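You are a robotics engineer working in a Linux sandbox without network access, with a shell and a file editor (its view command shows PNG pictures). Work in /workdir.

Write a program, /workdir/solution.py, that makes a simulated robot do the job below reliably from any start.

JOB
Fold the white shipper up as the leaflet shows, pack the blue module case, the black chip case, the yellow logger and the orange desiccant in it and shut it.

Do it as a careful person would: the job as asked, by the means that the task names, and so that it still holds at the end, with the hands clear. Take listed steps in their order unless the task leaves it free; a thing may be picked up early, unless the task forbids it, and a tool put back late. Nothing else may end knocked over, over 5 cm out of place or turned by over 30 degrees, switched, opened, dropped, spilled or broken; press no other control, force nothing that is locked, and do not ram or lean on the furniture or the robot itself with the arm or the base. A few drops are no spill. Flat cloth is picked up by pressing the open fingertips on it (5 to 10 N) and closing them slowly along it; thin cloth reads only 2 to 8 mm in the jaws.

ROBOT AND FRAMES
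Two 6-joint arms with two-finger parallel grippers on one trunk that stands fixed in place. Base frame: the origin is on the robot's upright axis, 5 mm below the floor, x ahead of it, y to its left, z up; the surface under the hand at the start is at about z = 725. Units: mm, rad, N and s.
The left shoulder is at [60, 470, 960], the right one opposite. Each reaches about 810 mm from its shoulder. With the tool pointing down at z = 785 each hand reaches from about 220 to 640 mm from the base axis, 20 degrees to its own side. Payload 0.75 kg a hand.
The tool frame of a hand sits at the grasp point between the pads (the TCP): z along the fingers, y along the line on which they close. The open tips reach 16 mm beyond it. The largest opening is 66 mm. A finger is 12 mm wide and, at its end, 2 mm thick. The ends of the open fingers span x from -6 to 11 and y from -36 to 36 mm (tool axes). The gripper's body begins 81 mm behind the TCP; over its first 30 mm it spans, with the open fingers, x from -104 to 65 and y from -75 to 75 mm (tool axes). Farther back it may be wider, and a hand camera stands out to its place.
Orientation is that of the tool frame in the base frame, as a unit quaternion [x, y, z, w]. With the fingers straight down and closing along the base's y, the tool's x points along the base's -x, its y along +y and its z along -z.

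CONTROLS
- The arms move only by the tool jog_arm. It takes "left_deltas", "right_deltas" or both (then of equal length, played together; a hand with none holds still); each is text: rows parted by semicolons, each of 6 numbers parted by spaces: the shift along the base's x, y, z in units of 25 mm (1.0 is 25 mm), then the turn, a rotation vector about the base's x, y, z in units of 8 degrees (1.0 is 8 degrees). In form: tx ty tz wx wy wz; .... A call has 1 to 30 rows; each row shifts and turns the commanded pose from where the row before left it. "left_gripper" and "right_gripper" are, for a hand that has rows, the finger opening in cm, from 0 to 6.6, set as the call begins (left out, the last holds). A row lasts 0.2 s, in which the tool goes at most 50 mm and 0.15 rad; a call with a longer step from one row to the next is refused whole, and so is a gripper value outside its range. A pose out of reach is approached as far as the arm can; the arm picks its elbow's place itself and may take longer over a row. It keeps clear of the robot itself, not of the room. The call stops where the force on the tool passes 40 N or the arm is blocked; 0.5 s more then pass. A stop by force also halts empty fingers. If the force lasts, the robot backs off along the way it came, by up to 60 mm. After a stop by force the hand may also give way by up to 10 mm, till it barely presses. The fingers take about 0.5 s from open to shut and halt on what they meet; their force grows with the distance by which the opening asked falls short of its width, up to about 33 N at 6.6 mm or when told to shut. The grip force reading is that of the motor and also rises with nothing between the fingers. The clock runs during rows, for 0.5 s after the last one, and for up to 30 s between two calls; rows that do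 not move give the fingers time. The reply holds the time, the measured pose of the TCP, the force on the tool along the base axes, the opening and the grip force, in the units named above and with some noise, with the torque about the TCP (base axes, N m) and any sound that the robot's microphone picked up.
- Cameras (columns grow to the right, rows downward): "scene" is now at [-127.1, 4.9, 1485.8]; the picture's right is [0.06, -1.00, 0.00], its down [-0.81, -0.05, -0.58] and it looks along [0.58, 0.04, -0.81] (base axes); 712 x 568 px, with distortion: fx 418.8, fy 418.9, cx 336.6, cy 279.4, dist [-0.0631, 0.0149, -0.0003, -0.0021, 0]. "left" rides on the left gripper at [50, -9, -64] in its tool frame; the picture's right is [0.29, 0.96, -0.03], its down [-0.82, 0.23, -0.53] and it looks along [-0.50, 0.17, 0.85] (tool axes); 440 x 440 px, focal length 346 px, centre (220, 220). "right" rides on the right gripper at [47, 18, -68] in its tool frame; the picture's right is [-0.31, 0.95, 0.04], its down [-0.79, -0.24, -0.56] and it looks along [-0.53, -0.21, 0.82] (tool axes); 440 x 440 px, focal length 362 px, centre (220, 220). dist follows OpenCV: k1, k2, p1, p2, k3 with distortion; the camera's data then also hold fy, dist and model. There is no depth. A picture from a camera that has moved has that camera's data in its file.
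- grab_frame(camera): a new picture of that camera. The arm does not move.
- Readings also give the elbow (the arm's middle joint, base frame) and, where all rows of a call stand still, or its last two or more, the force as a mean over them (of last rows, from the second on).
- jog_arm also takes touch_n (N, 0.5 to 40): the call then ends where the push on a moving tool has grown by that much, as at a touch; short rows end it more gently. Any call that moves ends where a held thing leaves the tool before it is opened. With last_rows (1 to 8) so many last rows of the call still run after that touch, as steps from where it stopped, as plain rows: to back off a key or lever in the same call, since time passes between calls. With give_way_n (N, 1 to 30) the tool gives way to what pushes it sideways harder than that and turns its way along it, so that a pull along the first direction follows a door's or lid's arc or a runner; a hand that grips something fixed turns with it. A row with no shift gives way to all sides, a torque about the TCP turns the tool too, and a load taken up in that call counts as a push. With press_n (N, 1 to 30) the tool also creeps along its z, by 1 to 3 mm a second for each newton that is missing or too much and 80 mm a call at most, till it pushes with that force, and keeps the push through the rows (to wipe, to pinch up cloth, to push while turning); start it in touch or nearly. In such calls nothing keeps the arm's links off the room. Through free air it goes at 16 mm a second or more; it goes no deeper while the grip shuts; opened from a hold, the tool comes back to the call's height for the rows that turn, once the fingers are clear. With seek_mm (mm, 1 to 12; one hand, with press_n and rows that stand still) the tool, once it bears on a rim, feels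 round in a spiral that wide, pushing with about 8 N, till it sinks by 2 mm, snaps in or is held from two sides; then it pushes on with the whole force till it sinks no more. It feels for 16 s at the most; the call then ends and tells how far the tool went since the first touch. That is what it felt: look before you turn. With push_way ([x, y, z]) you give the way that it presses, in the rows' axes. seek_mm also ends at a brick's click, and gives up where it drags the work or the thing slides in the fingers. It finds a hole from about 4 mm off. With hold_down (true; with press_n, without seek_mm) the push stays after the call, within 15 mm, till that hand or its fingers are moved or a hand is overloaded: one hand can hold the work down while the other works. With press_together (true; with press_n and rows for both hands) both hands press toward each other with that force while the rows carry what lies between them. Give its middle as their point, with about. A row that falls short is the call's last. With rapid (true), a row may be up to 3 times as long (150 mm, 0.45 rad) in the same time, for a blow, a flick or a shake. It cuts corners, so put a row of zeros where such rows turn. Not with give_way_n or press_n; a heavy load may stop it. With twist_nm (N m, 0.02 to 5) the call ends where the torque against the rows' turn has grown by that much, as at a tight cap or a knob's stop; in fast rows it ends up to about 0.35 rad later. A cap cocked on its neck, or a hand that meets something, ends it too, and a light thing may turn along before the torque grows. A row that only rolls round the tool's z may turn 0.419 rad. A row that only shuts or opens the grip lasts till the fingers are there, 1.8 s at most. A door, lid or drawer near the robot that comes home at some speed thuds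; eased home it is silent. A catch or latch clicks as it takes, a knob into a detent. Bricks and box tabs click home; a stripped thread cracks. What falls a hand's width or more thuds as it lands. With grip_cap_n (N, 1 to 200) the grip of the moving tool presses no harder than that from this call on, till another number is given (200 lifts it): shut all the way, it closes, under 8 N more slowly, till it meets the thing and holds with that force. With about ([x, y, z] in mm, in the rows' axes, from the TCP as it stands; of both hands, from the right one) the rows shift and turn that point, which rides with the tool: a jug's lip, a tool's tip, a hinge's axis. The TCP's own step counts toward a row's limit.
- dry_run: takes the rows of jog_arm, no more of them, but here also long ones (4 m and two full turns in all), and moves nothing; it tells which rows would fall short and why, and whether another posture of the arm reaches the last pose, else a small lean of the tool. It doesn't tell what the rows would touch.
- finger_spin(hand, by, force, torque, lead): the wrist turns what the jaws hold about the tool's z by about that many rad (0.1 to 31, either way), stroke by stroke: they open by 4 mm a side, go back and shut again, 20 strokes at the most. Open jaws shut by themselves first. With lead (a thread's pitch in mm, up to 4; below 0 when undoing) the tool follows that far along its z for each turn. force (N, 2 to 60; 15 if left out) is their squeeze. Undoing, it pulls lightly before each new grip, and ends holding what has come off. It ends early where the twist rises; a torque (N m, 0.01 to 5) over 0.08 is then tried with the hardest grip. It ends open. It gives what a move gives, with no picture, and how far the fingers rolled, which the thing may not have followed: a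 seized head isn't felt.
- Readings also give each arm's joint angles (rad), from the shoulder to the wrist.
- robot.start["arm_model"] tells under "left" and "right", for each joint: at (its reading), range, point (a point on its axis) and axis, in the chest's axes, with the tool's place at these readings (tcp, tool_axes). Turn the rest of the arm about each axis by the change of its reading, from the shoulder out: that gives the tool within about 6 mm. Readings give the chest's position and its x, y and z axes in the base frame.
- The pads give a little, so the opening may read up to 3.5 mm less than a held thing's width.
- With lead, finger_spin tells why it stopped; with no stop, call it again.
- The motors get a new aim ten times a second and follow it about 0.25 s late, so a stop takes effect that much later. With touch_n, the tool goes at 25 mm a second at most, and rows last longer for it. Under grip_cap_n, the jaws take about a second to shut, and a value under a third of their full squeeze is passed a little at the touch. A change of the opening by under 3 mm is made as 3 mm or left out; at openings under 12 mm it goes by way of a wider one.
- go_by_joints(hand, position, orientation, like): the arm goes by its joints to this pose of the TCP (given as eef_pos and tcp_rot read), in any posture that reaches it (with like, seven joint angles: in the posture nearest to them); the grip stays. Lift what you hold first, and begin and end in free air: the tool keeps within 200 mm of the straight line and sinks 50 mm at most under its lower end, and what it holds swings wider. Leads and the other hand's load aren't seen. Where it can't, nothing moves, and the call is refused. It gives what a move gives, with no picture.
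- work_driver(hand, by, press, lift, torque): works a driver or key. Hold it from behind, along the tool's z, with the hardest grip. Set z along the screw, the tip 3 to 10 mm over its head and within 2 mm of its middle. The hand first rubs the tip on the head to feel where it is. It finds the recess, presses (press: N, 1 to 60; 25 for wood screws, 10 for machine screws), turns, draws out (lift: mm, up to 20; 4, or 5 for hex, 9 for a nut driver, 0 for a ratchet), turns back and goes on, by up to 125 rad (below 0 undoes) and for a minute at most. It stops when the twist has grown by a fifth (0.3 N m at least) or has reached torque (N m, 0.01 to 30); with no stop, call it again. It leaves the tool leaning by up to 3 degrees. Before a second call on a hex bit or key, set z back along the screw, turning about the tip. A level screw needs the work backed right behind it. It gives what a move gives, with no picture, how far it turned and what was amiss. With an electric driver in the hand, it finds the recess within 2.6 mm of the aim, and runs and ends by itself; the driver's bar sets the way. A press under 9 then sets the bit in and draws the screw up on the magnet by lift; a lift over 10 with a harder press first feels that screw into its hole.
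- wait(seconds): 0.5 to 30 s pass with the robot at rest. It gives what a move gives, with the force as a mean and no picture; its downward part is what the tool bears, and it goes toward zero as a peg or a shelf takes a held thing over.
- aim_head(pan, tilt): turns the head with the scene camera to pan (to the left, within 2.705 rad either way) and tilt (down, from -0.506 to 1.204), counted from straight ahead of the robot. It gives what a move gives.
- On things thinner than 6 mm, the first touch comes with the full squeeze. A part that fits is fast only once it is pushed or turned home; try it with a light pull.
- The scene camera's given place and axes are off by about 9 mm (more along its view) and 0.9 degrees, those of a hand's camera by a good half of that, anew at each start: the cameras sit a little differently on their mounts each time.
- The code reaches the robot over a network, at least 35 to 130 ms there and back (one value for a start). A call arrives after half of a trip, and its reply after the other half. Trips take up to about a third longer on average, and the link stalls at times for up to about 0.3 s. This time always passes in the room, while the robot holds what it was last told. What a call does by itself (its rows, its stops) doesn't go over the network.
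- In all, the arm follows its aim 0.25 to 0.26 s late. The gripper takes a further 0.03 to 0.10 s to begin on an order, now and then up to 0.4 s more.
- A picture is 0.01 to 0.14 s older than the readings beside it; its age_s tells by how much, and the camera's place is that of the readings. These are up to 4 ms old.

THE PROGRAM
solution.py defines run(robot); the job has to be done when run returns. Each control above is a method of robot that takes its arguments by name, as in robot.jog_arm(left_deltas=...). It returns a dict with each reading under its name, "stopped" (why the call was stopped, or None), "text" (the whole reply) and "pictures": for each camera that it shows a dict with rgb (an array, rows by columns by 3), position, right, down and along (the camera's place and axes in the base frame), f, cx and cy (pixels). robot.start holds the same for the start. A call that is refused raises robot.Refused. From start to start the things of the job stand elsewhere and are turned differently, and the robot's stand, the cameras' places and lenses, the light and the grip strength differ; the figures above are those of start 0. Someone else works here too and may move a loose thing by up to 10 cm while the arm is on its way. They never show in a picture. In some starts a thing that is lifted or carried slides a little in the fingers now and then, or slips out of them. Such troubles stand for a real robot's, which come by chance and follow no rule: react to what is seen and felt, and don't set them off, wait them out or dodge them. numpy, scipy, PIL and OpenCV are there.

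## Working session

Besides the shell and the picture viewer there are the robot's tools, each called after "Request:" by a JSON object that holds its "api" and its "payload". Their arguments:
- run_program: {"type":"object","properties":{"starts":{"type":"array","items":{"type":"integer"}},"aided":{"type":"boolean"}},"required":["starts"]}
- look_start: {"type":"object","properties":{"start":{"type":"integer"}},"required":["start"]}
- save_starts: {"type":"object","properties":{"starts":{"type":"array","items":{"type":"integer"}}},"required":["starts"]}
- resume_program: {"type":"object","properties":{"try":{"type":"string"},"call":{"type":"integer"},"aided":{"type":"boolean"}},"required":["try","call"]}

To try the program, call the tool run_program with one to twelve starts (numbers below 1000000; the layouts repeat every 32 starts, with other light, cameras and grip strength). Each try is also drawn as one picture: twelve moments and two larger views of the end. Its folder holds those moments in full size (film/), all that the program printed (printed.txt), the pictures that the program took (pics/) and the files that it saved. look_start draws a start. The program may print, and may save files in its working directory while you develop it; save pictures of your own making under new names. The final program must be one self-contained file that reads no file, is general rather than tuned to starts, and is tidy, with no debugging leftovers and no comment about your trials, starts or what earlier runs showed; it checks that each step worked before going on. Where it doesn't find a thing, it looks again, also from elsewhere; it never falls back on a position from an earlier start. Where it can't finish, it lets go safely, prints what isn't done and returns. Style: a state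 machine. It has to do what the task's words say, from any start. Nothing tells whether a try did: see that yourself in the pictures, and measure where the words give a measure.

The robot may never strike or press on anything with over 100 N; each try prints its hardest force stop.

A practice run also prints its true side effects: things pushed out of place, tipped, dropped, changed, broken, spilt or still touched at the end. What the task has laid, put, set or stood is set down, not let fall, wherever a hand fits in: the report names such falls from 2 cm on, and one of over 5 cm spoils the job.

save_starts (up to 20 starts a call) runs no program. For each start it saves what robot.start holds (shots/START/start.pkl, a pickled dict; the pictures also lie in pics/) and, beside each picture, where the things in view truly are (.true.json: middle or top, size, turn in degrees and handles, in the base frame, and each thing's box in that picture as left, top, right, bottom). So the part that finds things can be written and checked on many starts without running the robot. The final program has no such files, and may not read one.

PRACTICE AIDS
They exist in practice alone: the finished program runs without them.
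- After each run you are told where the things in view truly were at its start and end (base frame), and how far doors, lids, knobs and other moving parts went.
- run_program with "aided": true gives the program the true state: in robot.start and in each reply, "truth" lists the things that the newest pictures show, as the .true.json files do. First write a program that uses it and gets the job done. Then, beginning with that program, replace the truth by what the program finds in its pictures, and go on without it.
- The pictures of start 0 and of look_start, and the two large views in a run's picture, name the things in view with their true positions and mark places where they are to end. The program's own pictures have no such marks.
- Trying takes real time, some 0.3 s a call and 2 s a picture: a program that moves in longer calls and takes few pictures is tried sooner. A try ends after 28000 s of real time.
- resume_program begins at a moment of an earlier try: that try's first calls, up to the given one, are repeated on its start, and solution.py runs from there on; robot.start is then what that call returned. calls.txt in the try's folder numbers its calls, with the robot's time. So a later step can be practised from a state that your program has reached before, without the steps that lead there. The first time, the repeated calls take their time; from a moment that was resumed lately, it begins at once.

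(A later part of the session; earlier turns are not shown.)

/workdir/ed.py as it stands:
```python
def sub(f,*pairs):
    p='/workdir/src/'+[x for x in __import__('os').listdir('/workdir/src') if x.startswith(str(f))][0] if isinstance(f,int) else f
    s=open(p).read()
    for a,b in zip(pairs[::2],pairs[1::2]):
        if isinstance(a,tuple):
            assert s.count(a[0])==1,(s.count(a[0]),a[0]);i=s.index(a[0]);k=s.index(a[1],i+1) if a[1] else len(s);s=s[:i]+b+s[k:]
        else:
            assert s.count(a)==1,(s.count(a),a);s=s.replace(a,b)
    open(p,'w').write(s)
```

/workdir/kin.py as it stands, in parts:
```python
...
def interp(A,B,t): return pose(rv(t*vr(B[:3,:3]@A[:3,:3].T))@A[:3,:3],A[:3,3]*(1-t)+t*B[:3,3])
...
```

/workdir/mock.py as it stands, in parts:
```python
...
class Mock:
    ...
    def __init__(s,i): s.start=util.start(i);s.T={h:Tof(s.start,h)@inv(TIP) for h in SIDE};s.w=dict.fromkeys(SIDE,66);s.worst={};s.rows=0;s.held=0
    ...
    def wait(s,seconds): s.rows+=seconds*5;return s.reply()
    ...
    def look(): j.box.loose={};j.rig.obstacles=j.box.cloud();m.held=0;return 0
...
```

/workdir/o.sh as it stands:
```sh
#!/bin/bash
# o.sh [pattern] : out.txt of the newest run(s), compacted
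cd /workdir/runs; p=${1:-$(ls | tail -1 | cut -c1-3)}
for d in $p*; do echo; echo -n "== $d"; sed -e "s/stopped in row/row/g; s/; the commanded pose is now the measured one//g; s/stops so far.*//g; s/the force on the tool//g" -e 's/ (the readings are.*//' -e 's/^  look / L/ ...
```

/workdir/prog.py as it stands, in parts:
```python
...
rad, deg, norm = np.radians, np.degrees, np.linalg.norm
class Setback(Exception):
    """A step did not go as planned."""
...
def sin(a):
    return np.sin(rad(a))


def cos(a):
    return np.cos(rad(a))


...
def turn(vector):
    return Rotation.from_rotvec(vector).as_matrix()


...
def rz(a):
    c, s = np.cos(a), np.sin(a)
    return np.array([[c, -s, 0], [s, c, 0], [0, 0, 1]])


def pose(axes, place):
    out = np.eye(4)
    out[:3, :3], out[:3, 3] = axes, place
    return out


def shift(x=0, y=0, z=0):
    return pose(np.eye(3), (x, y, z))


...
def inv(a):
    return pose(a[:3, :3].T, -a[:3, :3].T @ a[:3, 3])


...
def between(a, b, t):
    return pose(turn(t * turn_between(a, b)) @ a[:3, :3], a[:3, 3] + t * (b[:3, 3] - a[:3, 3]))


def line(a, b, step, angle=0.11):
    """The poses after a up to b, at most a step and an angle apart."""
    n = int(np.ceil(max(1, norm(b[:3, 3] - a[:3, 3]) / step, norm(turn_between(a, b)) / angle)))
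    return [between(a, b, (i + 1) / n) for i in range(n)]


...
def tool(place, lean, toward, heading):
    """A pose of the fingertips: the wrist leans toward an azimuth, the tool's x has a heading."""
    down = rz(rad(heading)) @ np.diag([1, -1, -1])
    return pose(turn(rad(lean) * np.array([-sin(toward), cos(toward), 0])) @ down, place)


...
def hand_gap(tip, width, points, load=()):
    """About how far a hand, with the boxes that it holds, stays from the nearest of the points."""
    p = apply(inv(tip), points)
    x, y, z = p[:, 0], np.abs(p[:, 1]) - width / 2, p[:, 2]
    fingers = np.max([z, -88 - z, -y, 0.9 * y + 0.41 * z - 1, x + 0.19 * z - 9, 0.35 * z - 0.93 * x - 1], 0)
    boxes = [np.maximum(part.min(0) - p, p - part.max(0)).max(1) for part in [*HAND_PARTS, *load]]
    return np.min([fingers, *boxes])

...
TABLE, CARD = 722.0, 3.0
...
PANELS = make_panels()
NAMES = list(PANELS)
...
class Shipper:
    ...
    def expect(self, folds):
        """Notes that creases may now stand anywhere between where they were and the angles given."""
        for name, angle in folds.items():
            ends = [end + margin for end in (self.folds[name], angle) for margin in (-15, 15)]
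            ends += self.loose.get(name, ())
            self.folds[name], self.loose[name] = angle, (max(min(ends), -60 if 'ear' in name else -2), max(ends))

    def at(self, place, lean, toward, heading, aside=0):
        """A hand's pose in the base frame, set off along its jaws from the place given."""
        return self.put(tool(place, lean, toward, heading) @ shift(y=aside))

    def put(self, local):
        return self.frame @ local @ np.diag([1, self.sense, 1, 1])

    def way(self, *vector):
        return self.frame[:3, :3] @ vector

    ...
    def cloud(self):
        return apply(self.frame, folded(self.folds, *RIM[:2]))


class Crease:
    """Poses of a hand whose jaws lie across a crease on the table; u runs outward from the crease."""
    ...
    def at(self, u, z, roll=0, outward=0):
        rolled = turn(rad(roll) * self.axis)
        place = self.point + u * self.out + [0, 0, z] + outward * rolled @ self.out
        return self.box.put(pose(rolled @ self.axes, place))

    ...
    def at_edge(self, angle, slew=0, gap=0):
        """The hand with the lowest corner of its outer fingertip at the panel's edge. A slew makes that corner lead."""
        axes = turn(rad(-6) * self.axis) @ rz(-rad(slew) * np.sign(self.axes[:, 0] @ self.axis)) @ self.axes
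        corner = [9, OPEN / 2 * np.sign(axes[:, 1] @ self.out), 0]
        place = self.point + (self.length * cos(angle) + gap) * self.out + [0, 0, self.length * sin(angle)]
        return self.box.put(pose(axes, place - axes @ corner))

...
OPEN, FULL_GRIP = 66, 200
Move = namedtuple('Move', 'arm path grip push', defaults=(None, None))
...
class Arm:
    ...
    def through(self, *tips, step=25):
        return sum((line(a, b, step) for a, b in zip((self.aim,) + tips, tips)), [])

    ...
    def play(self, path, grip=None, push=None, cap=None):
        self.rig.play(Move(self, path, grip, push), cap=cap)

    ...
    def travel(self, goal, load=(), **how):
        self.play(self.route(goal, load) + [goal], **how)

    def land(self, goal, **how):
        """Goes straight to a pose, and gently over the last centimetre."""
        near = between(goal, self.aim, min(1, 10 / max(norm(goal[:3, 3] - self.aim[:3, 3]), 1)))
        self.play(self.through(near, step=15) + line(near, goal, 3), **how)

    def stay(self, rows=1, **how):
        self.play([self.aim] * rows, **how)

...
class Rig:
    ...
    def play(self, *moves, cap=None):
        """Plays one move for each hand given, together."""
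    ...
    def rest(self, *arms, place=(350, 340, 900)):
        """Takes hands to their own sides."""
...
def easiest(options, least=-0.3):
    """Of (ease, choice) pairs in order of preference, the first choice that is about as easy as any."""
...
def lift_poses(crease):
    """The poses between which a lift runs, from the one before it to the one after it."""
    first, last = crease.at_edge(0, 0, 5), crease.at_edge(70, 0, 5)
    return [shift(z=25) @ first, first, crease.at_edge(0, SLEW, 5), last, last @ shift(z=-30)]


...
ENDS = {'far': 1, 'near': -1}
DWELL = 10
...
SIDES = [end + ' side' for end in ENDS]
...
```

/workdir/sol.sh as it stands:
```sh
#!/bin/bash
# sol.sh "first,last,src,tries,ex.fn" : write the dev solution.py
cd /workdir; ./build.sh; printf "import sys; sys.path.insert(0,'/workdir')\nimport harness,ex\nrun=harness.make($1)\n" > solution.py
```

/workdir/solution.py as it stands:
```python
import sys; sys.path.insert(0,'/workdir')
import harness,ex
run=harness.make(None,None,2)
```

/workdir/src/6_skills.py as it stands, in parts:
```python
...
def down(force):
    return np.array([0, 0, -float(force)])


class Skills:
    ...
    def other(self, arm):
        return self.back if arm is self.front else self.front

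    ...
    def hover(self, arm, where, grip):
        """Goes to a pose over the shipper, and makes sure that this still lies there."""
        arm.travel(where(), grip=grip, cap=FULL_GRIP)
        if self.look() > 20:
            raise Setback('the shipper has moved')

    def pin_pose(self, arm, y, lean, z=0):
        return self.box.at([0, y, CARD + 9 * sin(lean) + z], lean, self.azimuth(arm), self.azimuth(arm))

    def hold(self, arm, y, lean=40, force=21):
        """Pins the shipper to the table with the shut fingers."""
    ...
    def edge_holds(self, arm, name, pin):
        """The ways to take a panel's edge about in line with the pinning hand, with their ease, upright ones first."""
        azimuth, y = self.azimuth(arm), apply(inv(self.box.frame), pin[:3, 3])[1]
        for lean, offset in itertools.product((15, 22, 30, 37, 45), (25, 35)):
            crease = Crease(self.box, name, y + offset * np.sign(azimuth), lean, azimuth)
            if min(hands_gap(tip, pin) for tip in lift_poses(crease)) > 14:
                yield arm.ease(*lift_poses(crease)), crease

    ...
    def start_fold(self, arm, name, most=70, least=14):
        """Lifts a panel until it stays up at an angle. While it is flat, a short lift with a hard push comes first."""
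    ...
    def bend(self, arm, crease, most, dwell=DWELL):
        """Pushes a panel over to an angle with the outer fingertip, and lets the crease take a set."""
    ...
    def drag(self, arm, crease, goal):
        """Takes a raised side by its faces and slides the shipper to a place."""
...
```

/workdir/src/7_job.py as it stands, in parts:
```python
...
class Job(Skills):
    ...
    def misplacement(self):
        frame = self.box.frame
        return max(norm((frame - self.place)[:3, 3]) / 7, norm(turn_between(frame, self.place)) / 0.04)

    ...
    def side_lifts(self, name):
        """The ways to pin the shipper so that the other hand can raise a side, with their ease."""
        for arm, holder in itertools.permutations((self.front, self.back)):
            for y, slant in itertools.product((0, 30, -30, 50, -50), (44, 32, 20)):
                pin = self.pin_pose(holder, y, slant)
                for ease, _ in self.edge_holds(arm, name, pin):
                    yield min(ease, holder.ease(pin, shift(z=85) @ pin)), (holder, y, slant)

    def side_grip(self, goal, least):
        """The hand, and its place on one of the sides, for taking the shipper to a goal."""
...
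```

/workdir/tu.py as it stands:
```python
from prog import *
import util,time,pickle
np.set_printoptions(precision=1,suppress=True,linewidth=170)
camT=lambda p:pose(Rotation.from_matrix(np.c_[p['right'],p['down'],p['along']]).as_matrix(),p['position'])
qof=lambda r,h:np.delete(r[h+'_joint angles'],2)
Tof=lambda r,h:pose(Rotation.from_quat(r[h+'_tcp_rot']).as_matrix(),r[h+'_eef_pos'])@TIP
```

Request:
{"api": "run_program", "payload": {"starts": [4,5,10,28], "aided": true}}

```text
start 4: the program ran to its end; ended at 626 s after 293 calls; force stops 1, the hardest at 40 N; side effects: none; picture: runs/104_start4/film.png
truly, at the start (base frame, mm): white shipper middle [457.0, -125.0, 727.0], turned 35.0 degrees; blue module case middle [607.0, -408.0, 733.0], turned 83.0 degrees; white shipper inside top [456.0, -124.0, 728.0], turned 35.0 degrees; black chip case middle [489.0, 293.0, 734.0], turned -96.0 degrees; yellow logger middle [392.0, 414.0, 734.0], turned -62.0 degrees; orange desiccant middle [303.0, -411.0, 735.0], turned 161.0 degrees; white shipper lid middle [331.0, 52.0, 727.0], turned to 0.0 degrees (shut 90.0, open 0.0); white shipper lid flap middle [273.0, 135.0, 727.0], turned to 0.0 degrees (shut 90.0, open 0.0); white shipper right lid wing middle [424.0, 122.0, 727.0], turned to 0.0 degrees (shut 90.0, open 0.0); white shipper back wall middle [393.0, -34.0, 727.0], turned to -0.0 degrees (shut 90.0, open 0.0); white shipper left lid wing middle [235.0, -12.0, 727.0], turned to 0.0 degrees (shut 90.0, open 0.0); white shipper left side middle [354.0, -198.0, 727.0], turned to 0.0 degrees (shut 90.0, open 0.0); white shipper right back ear middle [496.0, 38.0, 727.0], turned to 0.0 degrees (shut 90.0, open 0.0); white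 shipper left front ear middle [419.0, -290.0, 727.0], turned to -0.0 degrees (shut 90.0, open 0.0); white shipper left back ear middle [290.0, -108.0, 727.0], turned to 0.0 degrees (shut 90.0, open 0.0); white shipper front wall middle [521.0, -216.0, 727.0], turned to -0.0 degrees (shut 90.0, open 0.0)
truly, at the end (base frame, mm): white shipper middle [352.0, -26.0, 727.0], turned -20.0 degrees; blue module case middle [607.0, -408.0, 733.0], turned 83.0 degrees; white shipper inside top [353.0, -25.0, 728.0], turned -20.0 degrees; black chip case middle [508.0, 430.0, 734.0], turned -150.0 degrees; yellow logger middle [392.0, 414.0, 734.0], turned -62.0 degrees; orange desiccant middle [303.0, -411.0, 735.0], turned 161.0 degrees; white shipper right side middle [471.0, -69.0, 727.0], turned to 0.1 degrees (shut 90.0, open 0.0); white shipper right front ear middle [432.0, -175.0, 727.0], turned to 0.3 degrees (shut 90.0, open 0.0); white shipper back wall middle [390.0, 78.0, 727.0], turned to -0.0 degrees (shut 90.0, open 0.0); white shipper front wall middle [314.0, -131.0, 727.0], turned to 0.1 degrees (shut 90.0, open 0.0); white shipper right back ear middle [508.0, 35.0, 727.0], turned to 0.2 degrees (shut 90.0, open 0.0); white shipper left side middle [241.0, 14.0, 745.0], turned to 47.5 degrees (shut 90.0, open 0.0); white shipper wall top middle [305.0, -157.0, 727.0], turned to -0.0 degrees (shut 90.0, open 0.0); white shipper left back ear middle [279.0, 118.0, 745.0], turned to 0.1 degrees (shut 90.0, open 0.0); white shipper inner wall middle [295.0, -183.0, 727.0], turned to 0.0 degrees (shut 90.0, open 0.0); white shipper lid middle [426.0, 178.0, 727.0], turned to 0.0 degrees (shut 90.0, open 0.0)
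truly, parts that move: white shipper lid turns from 90 (shut) to 0 (open) degrees: 0 at the start, 0 to 0 on the way, 0 at the end; white shipper lid flap turns from 90 (shut) to 0 (open) degrees: 0 at the start, 0 to 0 on the way, 0 at the end; white shipper right lid wing turns from 90 (shut) to 0 (open) degrees: 0 at the start, 0 to 0.6 on the way, 0.6 at the end; white shipper back wall turns from 90 (shut) to 0 (open) degrees: -0 at the start, -0.5 to -0 on the way, -0 at the end; white shipper left lid wing turns from 90 (shut) to 0 (open) degrees: 0 at the start, 0 to 0 on the way, 0 at the end; white shipper left side turns from 90 (shut) to 0 (open) degrees: 0 at the start, 0 to 86.1 on the way, 47.5 at the end; white shipper right back ear turns from 90 (shut) to 0 (open) degrees: 0 at the start, 0 to 0.2 on the way, 0.2 at the end; white shipper left front ear turns from 90 (shut) to 0 (open) degrees: -0 at the start, -0 to -0 on the way, -0 at the end

start 5: the program ran to its end; ended at 1371 s after 569 calls; force stops 0; side effects: sh logger was dropped, not set down; yellow logger was let fall 7 cm into its place; picture: runs/104_start5/film.png
truly, at the start (base frame, mm): white shipper middle [448.0, -92.0, 726.0], turned 33.0 degrees; blue module case middle [337.0, 446.0, 734.0], turned -40.0 degrees; white shipper inside top [447.0, -91.0, 728.0], turned 33.0 degrees; black chip case middle [534.0, 261.0, 733.0], turned 125.0 degrees; yellow logger middle [494.0, -440.0, 734.0], turned -24.0 degrees; orange desiccant middle [401.0, -312.0, 735.0], turned -64.0 degrees; white shipper left side middle [342.0, -160.0, 726.0], turned to 0.0 degrees (shut 90.0, open 0.0); white shipper left front ear middle [403.0, -255.0, 726.0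], turned to -0.0 degrees (shut 90.0, open 0.0); white shipper front wall middle [509.0, -186.0, 726.0], turned to -0.0 degrees (shut 90.0, open 0.0); white shipper left back ear middle [282.0, -67.0, 726.0], turned to 0.0 degrees (shut 90.0, open 0.0); white shipper wall top middle [524.0, -209.0, 726.0], turned to -0.0 degrees (shut 90.0, open 0.0); white shipper inner wall middle [538.0, -232.0, 726.0], turned to -0.0 degrees (shut 90.0, open 0.0); white shipper back wall middle [388.0, 2.0, 726.0], turned to -0.0 degrees (shut 90.0, open 0.0); white shipper lid middle [331.0, 91.0, 726.0], turned to -0.0 degrees (shut 90.0, open 0.0); white shipper right lid wing middle [427.0, 156.0, 726.0], turned to 0.0 degrees (shut 90.0, open 0.0); white shipper lid flap middle [276.0, 176.0, 726.0], turned to 0.0 degrees (shut 90.0, open 0.0)
truly, at the end (base frame, mm): white shipper middle [400.0, 5.0, 726.0], turned 1.0 degrees; blue module case middle [432.0, 38.0, 737.0], turned -179.0 degrees; white shipper inside top [400.0, 7.0, 728.0], turned 1.0 degrees; black chip case middle [358.0, -28.0, 736.0], turned -179.0 degrees; yellow logger middle [538.0, -300.0, 734.0], turned 19.0 degrees; orange desiccant middle [341.0, 39.0, 738.0], turned -93.0 degrees; white shipper wall top middle [402.0, -79.0, 775.0], turned to 91.3 degrees (shut 90.0, open 0.0); white shipper inner wall middle [402.0, -75.0, 751.0], turned to 87.8 degrees (shut 90.0, open 0.0); white shipper right side middle [502.0, 7.0, 751.0], turned to 89.4 degrees (shut 90.0, open 0.0); white shipper front wall middle [402.0, -82.0, 751.0], turned to 89.4 degrees (shut 90.0, open 0.0); white shipper right back ear middle [473.0, 90.0, 751.0], turned to 89.2 degrees (shut 90.0, open 0.0); white shipper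 left side middle [299.0, 3.0, 751.0], turned to 89.4 degrees (shut 90.0, open 0.0); white shipper back wall middle [398.0, 113.0, 739.0], turned to 29.7 degrees (shut 90.0, open 0.0); white shipper left back ear middle [324.0, 88.0, 751.0], turned to 86.2 degrees (shut 90.0, open 0.0); white shipper right lid wing middle [494.0, 203.0, 806.0], turned to 85.6 degrees (shut 90.0, open 0.0); white shipper lid middle [396.0, 207.0, 788.0], turned to -2.5 degrees (shut 90.0, open 0.0)
truly, parts that move: white shipper left side turns from 90 (shut) to 0 (open) degrees: 0 at the start, 0 to 146.6 on the way, 89.4 at the end; white shipper left front ear turns from 90 (shut) to 0 (open) degrees: -0 at the start, -27.9 to 131.8 on the way, 89.6 at the end; white shipper front wall turns from 90 (shut) to 0 (open) degrees: -0 at the start, -0 to 91.4 on the way, 89.4 at the end; white shipper left back ear turns from 90 (shut) to 0 (open) degrees: 0 at the start, -27.9 to 145.7 on the way, 86.2 at the end; white shipper wall top turns from 90 (shut) to 0 (open) degrees: -0 at the start, -0 to 91.3 on the way, 91.3 at the end; white shipper inner wall turns from 90 (shut) to 0 (open) degrees: -0 at the start, -0 to 109.9 on the way, 87.8 at the end; white shipper back wall turns from 90 (shut) to 0 (open) degrees: -0 at the start, -0.4 to 90.5 on the way, 29.7 at the end; white shipper lid turns from 90 (shut) to 0 (open) degrees: -0 at the start, -2.6 to 13 on the way, -2.5 at the end

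start 10: the program ran to its end; ended at 843 s after 352 calls; force stops 2, the hardest at 40 N; side effects: shipper right front ear is still touched; picture: runs/104_start10/film.png
truly, at the start (base frame, mm): white shipper middle [477.0, 22.0, 716.0], turned 179.0 degrees; blue module case middle [531.0, 472.0, 723.0], turned 70.0 degrees; white shipper inside top [477.0, 20.0, 717.0], turned 179.0 degrees; black chip case middle [321.0, -405.0, 723.0], turned -74.0 degrees; yellow logger middle [259.0, -496.0, 723.0], turned -22.0 degrees; orange desiccant middle [506.0, 309.0, 724.0], turned 175.0 degrees; white shipper right front ear middle [353.0, 136.0, 716.0], turned to -0.0 degrees (shut 90.0, open 0.0); white shipper wall top middle [479.0, 161.0, 716.0], turned to -0.0 degrees (shut 90.0, open 0.0); white shipper front wall middle [479.0, 133.0, 716.0], turned to -0.0 degrees (shut 90.0, open 0.0); white shipper inner wall middle [480.0, 188.0, 716.0], turned to -0.0 degrees (shut 90.0, open 0.0); white shipper right side middle [351.0, 24.0, 716.0], turned to 0.0 degrees (shut 90.0, open 0.0); white shipper right lid wing middle [357.0, -197.0, 716.0], turned to 0.0 degrees (shut 90.0, open 0.0); white shipper lid middle [473.0, -196.0, 716.0], turned to 0.0 degrees (shut 90.0, open 0.0); white shipper right back ear middle [349.0, -87.0, 716.0], turned to 0.0 degrees (shut 90.0, open 0.0); white shipper left front ear middle [605.0, 132.0, 716.0], turned to -0.0 degrees (shut 90.0, open 0.0); white shipper lid flap middle [471.0, -297.0, 716.0], turned to 0.0 degrees (shut 90.0, open 0.0)
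truly, at the end (base frame, mm): white shipper middle [414.0, 56.0, 716.0], turned 178.0 degrees; blue module case middle [531.0, 472.0, 723.0], turned 70.0 degrees; black chip case middle [321.0, -405.0, 723.0], turned -74.0 degrees; yellow logger middle [259.0, -496.0, 723.0], turned -22.0 degrees; orange desiccant middle [506.0, 309.0, 724.0], turned 175.0 degrees; white shipper right front ear middle [346.0, 147.0, 739.0], turned to 81.6 degrees (shut 90.0, open 0.0); white shipper left front ear middle [496.0, 141.0, 746.0], turned to 79.9 degrees (shut 90.0, open 0.0); white shipper front wall middle [419.0, 167.0, 716.0], turned to 0.7 degrees (shut 90.0, open 0.0); white shipper wall top middle [420.0, 194.0, 719.0], turned to 38.7 degrees (shut 90.0, open 0.0); white shipper right side middle [313.0, 60.0, 740.0], turned to 91.9 degrees (shut 90.0, open 0.0); white shipper inner wall middle [421.0, 215.0, 737.0], turned to 2.8 degrees (shut 90.0, open 0.0); white shipper left side middle [520.0, 52.0, 740.0], turned to 77.8 degrees (shut 90.0, open 0.0); white shipper right back ear middle [337.0, -25.0, 739.0], turned to 86.9 degrees (shut 90.0, open 0.0); white shipper left back ear middle [490.0, -28.0, 745.0], turned to 94.8 degrees (shut 90.0, open 0.0); white shipper back wall middle [409.0, -55.0, 716.0], turned to -0.0 degrees (shut 90.0, open 0.0); white shipper lid middle [405.0, -161.0, 716.0], turned to 0.0 degrees (shut 90.0, open 0.0)
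truly, parts that move: white shipper right front ear turns from 90 (shut) to 0 (open) degrees: -0 at the start, -27.4 to 134.9 on the way, 81.6 at the end; white shipper wall top turns from 90 (shut) to 0 (open) degrees: -0 at the start, -0 to 75.1 on the way, 38.7 at the end; white shipper front wall turns from 90 (shut) to 0 (open) degrees: -0 at the start, -0 to 12.7 on the way, 0.7 at the end; white shipper inner wall turns from 90 (shut) to 0 (open) degrees: -0 at the start, -0.1 to 14.3 on the way, 2.8 at the end; white shipper right side turns from 90 (shut) to 0 (open) degrees: 0 at the start, 0 to 145.9 on the way, 91.9 at the end; white shipper right lid wing turns from 90 (shut) to 0 (open) degrees: 0 at the start, 0 to 0 on the way, 0 at the end; white shipper lid turns from 90 (shut) to 0 (open) degrees: 0 at the start, 0 to 0 on the way, 0 at the end; white shipper right back ear turns from 90 (shut) to 0 (open) degrees: 0 at the start, -27.3 to 146.2 on the way, 86.9 at the end

start 28: the program ran to its end; ended at 514 s after 252 calls; force stops 1, the hardest at 40 N; side effects: none; picture: runs/104_start28/film.png
truly, at the start (base frame, mm): white shipper middle [392.0, -98.0, 719.0], turned 176.0 degrees; blue module case middle [408.0, -509.0, 725.0], turned 18.0 degrees; white shipper inside top [392.0, -100.0, 720.0], turned 176.0 degrees; black chip case middle [249.0, -550.0, 727.0], turned -149.0 degrees; yellow logger middle [555.0, 170.0, 727.0], turned 21.0 degrees; orange desiccant middle [337.0, 196.0, 727.0], turned 62.0 degrees; white shipper front wall middle [400.0, 13.0, 719.0], turned to -0.0 degrees (shut 90.0, open 0.0); white shipper wall top middle [401.0, 41.0, 719.0], turned to -0.0 degrees (shut 90.0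, open 0.0); white shipper inner wall middle [403.0, 68.0, 719.0], turned to -0.0 degrees (shut 90.0, open 0.0); white shipper right front ear middle [274.0, 22.0, 719.0], turned to -0.0 degrees (shut 90.0, open 0.0); white shipper right side middle [267.0, -90.0, 719.0], turned to 0.0 degrees (shut 90.0, open 0.0); white shipper left front ear middle [525.0, 6.0, 719.0], turned to -0.0 degrees (shut 90.0, open 0.0); white shipper lid middle [379.0, -315.0, 719.0], turned to 0.0 degrees (shut 90.0, open 0.0); white shipper lid flap middle [372.0, -416.0, 719.0], turned to 0.0 degrees (shut 90.0, open 0.0); white shipper back wall middle [385.0, -209.0, 719.0], turned to -0.0 degrees (shut 90.0, open 0.0); white shipper left side middle [518.0, -106.0, 719.0], turned to 0.0 degrees (shut 90.0, open 0.0)
truly, at the end (base frame, mm): white shipper middle [393.0, -95.0, 719.0], turned 164.0 degrees; blue module case middle [408.0, -509.0, 725.0], turned 18.0 degrees; white shipper inside top [393.0, -97.0, 721.0], turned 164.0 degrees; black chip case middle [249.0, -550.0, 727.0], turned -149.0 degrees; yellow logger middle [417.0, 437.0, 727.0], turned 151.0 degrees; white shipper right front ear middle [302.0, 47.0, 719.0], turned to 0.0 degrees (shut 90.0, open 0.0); white shipper front wall middle [423.0, 12.0, 719.0], turned to 0.1 degrees (shut 90.0, open 0.0); white shipper right side middle [272.0, -61.0, 719.0], turned to 0.0 degrees (shut 90.0, open 0.0); white shipper wall top middle [431.0, 39.0, 719.0], turned to -0.0 degrees (shut 90.0, open 0.0); white shipper inner wall middle [438.0, 65.0, 719.0], turned to -0.0 degrees (shut 90.0, open 0.0); white shipper left side middle [515.0, -129.0, 722.0], turned to 7.5 degrees (shut 90.0, open 0.0); white shipper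 back wall middle [364.0, -202.0, 719.0], turned to 0.0 degrees (shut 90.0, open 0.0); white shipper left front ear middle [545.0, -21.0, 722.0], turned to 0.1 degrees (shut 90.0, open 0.0); white shipper right back ear middle [242.0, -168.0, 719.0], turned to 0.2 degrees (shut 90.0, open 0.0); white shipper lid middle [335.0, -304.0, 719.0], turned to -0.0 degrees (shut 90.0, open 0.0); white shipper right lid wing middle [222.0, -276.0, 719.0], turned to 0.0 degrees (shut 90.0, open 0.0)
truly, parts that move: white shipper front wall turns from 90 (shut) to 0 (open) degrees: -0 at the start, -0 to 0.2 on the way, 0.1 at the end; white shipper wall top turns from 90 (shut) to 0 (open) degrees: -0 at the start, -0 to -0 on the way, -0 at the end; white shipper inner wall turns from 90 (shut) to 0 (open) degrees: -0 at the start, -0 to -0 on the way, -0 at the end; white shipper right front ear turns from 90 (shut) to 0 (open) degrees: -0 at the start, -0 to 5.7 on the way, 0 at the end; white shipper right side turns from 90 (shut) to 0 (open) degrees: 0 at the start, 0 to 10.1 on the way, 0 at the end; white shipper left front ear turns from 90 (shut) to 0 (open) degrees: -0 at the start, -0 to 0.1 on the way, 0.1 at the end; white shipper lid turns from 90 (shut) to 0 (open) degrees: 0 at the start, 0 to 0 on the way, -0 at the end; white shipper lid flap turns from 90 (shut) to 0 (open) degrees: 0 at the start, 0 to 0 on the way, 0 at the end
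```

```bash
cd /workdir && ./o.sh | cut -c1-480
```

```text
== 104_start10
0 survey:
58 clear:
60 square: | L88 ns=-0/0 | L108 ns=-0/0 | L128 ns=1/0 | L148 ns=38/39 | L160 ns=47/48
160 sides: | L186 fs=37/43 | L211 fs=96/94 ffe=-37/-38 fbe=-16/-38 ns=91/87 nfe=-14/-13 nbe=-13/-13
211 ears: | L225 fs=89/88 ffe=77/80 fbe=-16/-38 ns=86/82 nfe=80/80 | L248 fs=83/82 fbe=-36/-36 ns=85/81 nbe=88/87 | L257 fs=79/78 fbe=96/95
260 front_wall: | L287 0.81 fw=38/0 wt=0/39 | L296 0.80 fw=48/0 wt=33/39 iw=3
296 lock: |  !! 305 [row 3 right hand:  passed its limit at 40 N |  SETBACK 305 row 3 right hand:  passed its limit at 40 N
308 recover: | L322 0.81 fw=91 wt=90/39 iw=90/3 fs=80 ffe=100 ns=91 nfe=79
322 clear:
323 square: | L334 0.80 fw=91/1 wt=93/39 iw=92/3 ffe=102/80 ns=92/88
334 lock: | L340 0.77 fw=91/1 wt=107/39 iw=84/3 ffe=102/80 |  !! 349 [row 3 right hand:  passed its limit at 40 N |  SETBACK 349 row 3 right hand:  passed its limit at 40 N
== 104_start28
0 survey:
58 clear: |  item 62 yello [556. 162.] err [ 0.9 -8.3] -1 [-2.9  1.1] |  item 76 orang [340. 190.] err [ 2.6 -5.9] -62 [ 0.2 -0.9]
87 square: | L115 fs=0/0 | L135 fs=0/0 | L155 fs=0/0 |  !! 164 ["right hand out of reach, approached as far as the arm can: row 1 row 1: the arm cant take that pose from this posture; short by 0.0 mm and 0.087 rad"] | L176 fs=7/7 |  REFUSED row 1 steps farther than a row can; nothing moved |  SETBACK 176 row 1 steps farther than a row can; nothing moved [square, 1464, start_fold, 1187, travel, 866]
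179 recover:
193 clear:
194 square: | L222 ns=-0/0 | L242 ns=-0/0 |  !! 248 [row 7 right hand:  passed its limit at 40 N |  SETBACK 248 row 7 right hand:  passed its limit at 40 N
== 104_start4
0 survey:
57 clear:
72 square: | L100 ns=3/4 | L120 ns=40/41 | L132 ns=47/49
132 sides: | L158 fs=0/0 | L178 fs=0/0 | L198 fs=1/0 | L218 fs=1/0 | L238 fs=0/0 |  SETBACK 238 the far side does not come up [sides, 1486, start_fold, 1182]
241 recover:
255 clear:
256 square: | L284 fs=1/0 |  !! 290 [row 3 left hand:  passed its limit at 40 N |  SETBACK 290 row 3 left hand:  passed its limit at 40 N
== 104_start5
0 survey:
57 clear:
85 square: | L113 ns=3/3 | L133 ns=34/35 | L145 ns=48/49
145 sides: | L171 fs=35/34 | L196 fs=86/86 ffe=-10/-10 fbe=-16 ns=91/87 nfe=-13/-13 nbe=-13/-14
196 ears: | L210 fs=83/82 ffe=76/79 ns=87/84 nfe=77/78 | L218 fs=79/79 ffe=85/85 | L241 fs=80/80 fbe=90/89 ns=85/81 nbe=88/86
244 front_wall: | L271 fw=3/0 wt=0/25 | L292 fw=38/17 wt=0/26 | L301 fw=56/52 wt=19/27 iw=26/24
301 lock: |  !! 313 [row 3 right hand: the held thing left the tool] |  !! 317 [row 2 right hand: the held thing left the tool] |  !! 327 [heard: click, click]
335 wings: |  !! 350 ["left hand out of reach, approached as far as the arm can: row 1 row 1: the arm cant take that pose from this posture; short by 0.0 mm and 0.052 rad"] | L362 fw=27/54 |  SETBACK 362 no hand reaches it [wings, 1582, start_fold, 1185, easiest, 1023]
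365 recover:
379 clear:
380 square: | L391 fw=27/54 ns=93/89
391 wings: | L417 fw=27/54 nw=36/37 | L437 f=40/42 fw=27/54 | L462 f=59/62 fw=87/86 nw=89/86 | L473 f=69/71
476 back_wall: | L492 bw=13/13 l=0/-1 | L503 bw=23 l=7 f=69/61
503 clear:
503 square: | L514 l=7/-2 f=69/61 ns=93
514 pack: |  item 518 blue  [330. 445.] err [-7.1 -1. ] 1 [0.1 2.2] |  item 545 black [451. 431.] err [-7.3  1.1] 0 [-1.3  4.1] |  !! 563 [row 10 right hand: the held thing left the tool] |  SETBACK 566 the yellow logger is not in the jaws [pack, 1654, transfer, 1311]
```

```bash
cd /workdir && export OMP_NUM_THREADS=1 OPENBLAS_NUM_THREADS=1; cp -r src src_pinlift; python3 - <<'E'
from ed import sub
sub(2,("    def __init__(self, box, name, along, lean, heading):","    def at(self, u, z, roll"),'''    def __init__(self, box, name, along, lean, heading):
        panel = PANELS[name]
        self.box, self.name, self.lean, self.out = box, name, lean, rz(rad(panel.out))[:, 0]
        self.axis = np.cross(self.out, [0, 0, 1])
        self.point = np.r_[panel.hinge, 0] + along * np.abs(self.axis)
        self.axes = tool(0, lean, heading, heading)[:3, :3]
        edge = PANELS['inner wall'] if name == 'wall top' else panel
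        self.length = ((edge.outline - panel.hinge) @ self.out[:2]).max()

''',
("    def at_edge(self, angle,","    def place(self, tip):"),'''    def at_edge(self, start, angle, gap=0):
        """The open hand with the lowest corner of its outer fingertip leading, at the edge of a panel.

        The fingertip stands on the table while the panel is at `start`, and rises with it to `angle`.
        At first the hand rolls with it, so that the inner fingertip keeps the card behind the crease down."""
        height = self.length * (sin(angle) - sin(start))
        slew = -np.clip(self.lean, -11, 11) * np.sign(self.axes[:, 0] @ self.axis)
        axes = turn(rad(min(1.15 * height - 5, 3)) * self.axis) @ rz(rad(slew)) @ self.axes
        corner = [4 + 5 * np.sign(self.lean), OPEN / 2 * np.sign(axes[:, 1] @ self.out), 0]
        place = self.point + (self.length * cos(angle) + CARD / 2 * sin(angle) + gap) * self.out + [0, 0, height]
        return self.box.put(pose(axes, place - axes @ corner))

    def push(self, force, angle=0):
        """A push on the edge, along the panel but for what it takes to bend the crease."""
        across = min(9 * angle, 80 + 3 * angle) / self.length
        inward, upward = force * cos(angle) + across * sin(angle), across * cos(angle) - force * sin(angle)
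        return self.box.way(*-inward * self.out[:2], upward)

''')
sub(5,("def lift_poses(crease):","def item_pose"),"","SLEW = 11\n\n\n","")
sub(6,("    def other(self, arm):","    def look(self):"),"",
("    def hover(self","    def pin_pose"),'''    def hover(self, poses, grip):
        """Takes hands to poses over the shipper, and makes sure that this still lies there."""
        for arm, tip in poses.items():
            arm.travel(tip, grip=grip, cap=FULL_GRIP)
        if self.look() > 20:
            raise Setback('the shipper has moved')

''',
"self.hover(arm, lambda: self.pin_pose(arm, y, lean, 85), 0)","self.hover({arm: self.pin_pose(arm, y, lean, 85)}, 0)",
"self.hover(self.front, lambda: self.box.at([0, -72, 95], 64, -90, 180), 0)","self.hover({self.front: self.box.at([0, -72, 95], 64, -90, 180)}, 0)",
"self.hover(arm, lambda: crease.at(reach / 2, 80), max(reach + 16, 34))","self.hover({arm: crease.at(reach / 2, 80)}, max(reach + 16, 34))",
("    def edge_holds(self","    def bend(self"),'''    def opposite_holds(self, names, alongs, goal=None, least=-0.3):
        """For each hand, its way of taking one of two opposite edges, here and on the way to a goal."""
        box, across = self.box, names[0].split()[0] in ENDS
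        carries = [np.eye(4)] if goal is None else [between(box.frame, goal, t) @ inv(box.frame) for t in (0, 0.5, 1)]
        walls = np.vstack([[0, 0, 0], *(point for point in box.cloud() if point[2] > box.floor + 35 and across)])

        def ways(arm, name, along):
            start = box.folds[name]
            for lean in (0, 15, 22, 30, 37, 45) if across else (0, 12, -12, 24, -24, 36):
                crease = Crease(box, name, along, lean, self.azimuth(arm) if across else 180)
                tips = [shift(z=z) @ crease.at_edge(start, start, 5) for z in (0, 60)]
                tips += [crease.at_edge(start, max(start, 60))] * (goal is None)
                ease = min(arm.ease(*[carry @ tip for carry in carries for tip in tips]),
                           hand_gap(tips[0], OPEN, walls) / 15)
                yield ease, (ease, crease)

        def options():
            for along, pair in itertools.product(alongs, (names, names[::-1])[:1 + across]):
                arms = self.front, self.back
                eases, creases = zip(*[easiest(ways(arm, name, along), -np.inf) for arm, name in zip(arms, pair)])
                yield min(eases), dict(zip(arms, creases))
        return easiest(options(), least)

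    def squeeze(self, holds, force):
        """Sets a fingertip of each hand on the table beside opposite edges, and pushes them together."""
        def beside(crease, gap, z=0):
            return shift(z=z) @ crease.at_edge(*[self.box.folds[crease.name]] * 2, gap)

        self.hover({arm: beside(crease, 5, 60) for arm, crease in holds.items()}, OPEN)
        for arm, crease in holds.items():
            arm.land(beside(crease, 5))
            arm.stay(3, push=down(6))
        self.rig.play(*[Move(arm, line(arm.aim, beside(crease, 0, (arm.tip - arm.aim)[2, 3]), 0.7),
                             push=crease.push(force) + down(4)) for arm, crease in holds.items()])

    def release(self, holds):
        self.rig.play(*[Move(arm, [arm.aim] * 5, push=down(0)) for arm in holds])
        self.rig.play(*[Move(arm, arm.through(shift(*self.box.way(*6 * crease.out)) @ arm.aim, arm.raised(arm.aim, 55),
                                              step=12)) for arm, crease in holds.items()])
        self.rig.obstacles = self.box.cloud()
        self.rig.rest()

    def slide(self, holds, goal):
        """Takes the flat blank between the hands by its ends and slides it to a place."""
        self.squeeze(holds, 6)
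        frame, self.box.frame = self.box.frame, goal
        carries = [shift(z=4) @ step @ inv(frame) for step in [frame] * 3 + line(frame, goal, 8, 0.025)]
        self.rig.play(*[Move(arm, [arm.aim], push=arm.push - down(4)) for arm in holds])
        self.rig.play(*[Move(arm, [carry @ arm.aim for carry in carries], push=crease.push(6))
                        for arm, crease in holds.items()])
        self.release(holds)

    def lift(self, holds, names, most, force):
        """Raises the panels named by their edges, which the fingertips take along by friction."""
        self.squeeze(holds, force)
        starts = {arm: self.box.folds[crease.name] for arm, crease in holds.items() if crease.name in names}
        felt = {arm: arm.aim @ inv(holds[arm].at_edge(start, start)) for arm, start in starts.items()}
        self.box.expect({name: max(self.box.folds[name], 0.6 * most - 5) for name in names})
        for shares in np.split(np.linspace(0, 1, 19)[1:], 3):
            moves = []
            for arm, start in starts.items():
                angles = start + shares * max(most - start, 0)
                moves.append(Move(arm, [felt[arm] @ holds[arm].at_edge(start, angle) for angle in angles],
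                                  push=holds[arm].push(np.interp(angles[-1], (35, 65), (force, force / 2)), angles[-1])))
            self.rig.play(*moves, *[Move(arm, [arm.aim], push=moves[0].push * [-1, -1, 0] + down(4))
                                    for arm in holds if arm not in starts])
        self.rig.wait(DWELL / 2)
        self.release(holds)

    def start_folds(self, names, alongs, backing=(), most=60):
        """Lifts two opposite panels, or one against a backing, until they stay up at an angle."""
        forces = [17, 19, 15, 18, 20]
        while (least := min(self.box.folds[name] for name in names)) < 14:
            if not forces:
                raise Setback(' and '.join(names) + ' will not come up')
            edges, force = sorted([*names, *backing], key=NAMES.index), forces.pop(0)
            self.lift(self.opposite_holds(edges, alongs), names, *((33, force) if least < 4 else (most, 11)))
            self.look()

''')
sub(7,("    def side_lifts(self","    def set_folds"),'''    def side_grip(self, sides, goal, least):
        """The hand, and its place on one of the sides, for taking the shipper to a goal."""
        def options():
            for name, along, lean, arm in itertools.product(sides, (55, 30, 0, -30, -55), (10, 0, 20, -10, 30),
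                                                            (self.back, self.front)):
                azimuth = self.azimuth(arm)
                crease = Crease(self.box, name, along * np.sign(azimuth), lean, azimuth)
                held = inv(self.box.frame) @ crease.at(8, 32)
                poses = [between(self.box.frame, goal, t) @ held for t in (0, 0.5, 1)]
                yield arm.ease(*poses, crease.at(20, 80), crease.at(20, 5)), (arm, crease)
        return easiest(options(), least)

    def square(self):
        """Slides the shipper to where both hands reach all of it."""
        for lenience in (1, 1, 1, 1.2, 1.5, 2):
            self.rig.rest()
            self.look()
            if self.misplacement() < lenience:
                return self.undone[0]
            raised = [name for name in sorted(SIDES, key=self.box.folds.get)[::-1] if self.box.folds[name] >= 24]
            for share, least in ((1, 0.2), (0.5, 0.2), (0.25, 0.1), (0.25, -0.3)):
                with suppress(Setback):
                    goal = between(self.box.frame, self.place, share)
                    holds = (self.side_grip(raised, goal, least) if raised else
                             self.opposite_holds(['wall top', 'flap'], (0, 25, -25, 56, -56), goal, least))
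                    break
            else:
                raise Setback('no hand reaches the shipper')
            if raised:
                self.drag(*holds, goal)
            else:
                self.slide(holds, goal)
        raise Setback('the shipper does not come to lie square')

''',
"""        self.hold(self.back, 25)
        for side in SIDES:
            self.start_fold(self.front, side)
""","""        self.start_folds(SIDES, (20, 0, 45, -25, -50))
        self.hold(self.back, 25)
""",
"""        self.hold(self.back, 35)
        self.start_fold(arm, 'front wall', most=55, least=9)
""","""        if box.folds['front wall'] < 9:
            self.start_folds(['wall top'], [0], ['flap'], most=45)
        self.hold(self.back, 35)
""",
"""        self.hold(self.front, 170)
        for panel in aims:
            self.start_fold(self.back, panel)
""","""        self.start_folds(['far wing', 'near wing'], (225, 245, 205, 262))
        self.start_folds(['flap'], [0], ['front wall'])
        self.hold(self.front, 170)
""","(162, -205, 350)","(162, -212, 360)")
E
./sol.sh "None,None,2"; python3 mock.py | cut -c1-170 | sed 's/419,-*57//' | tr '\n' '|' | cut -c1-2500
```

```text
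0 |1 |2  blu yel|3  yel ora ('SETBACK', 'square', 'no hand reaches the shipper', [1475])|4  bla|5  bla ora|6  ora|7 |8  bla|9 |10 |11  yel|12  bla|13  blu yel ora|14  yel ora|15  bla yel|16 |17  bla|18  blu bla|19  ora|20  bla|21  bla|22  blu bla ora|23  blu bla yel|24  bla yel|25 |26  ora|27  blu bla yel ora|28  yel ora|29  bla ('SETBACK', 'square', 'no hand reaches the shipper', [1475])|30  blu yel|31  bla yel ora|
```

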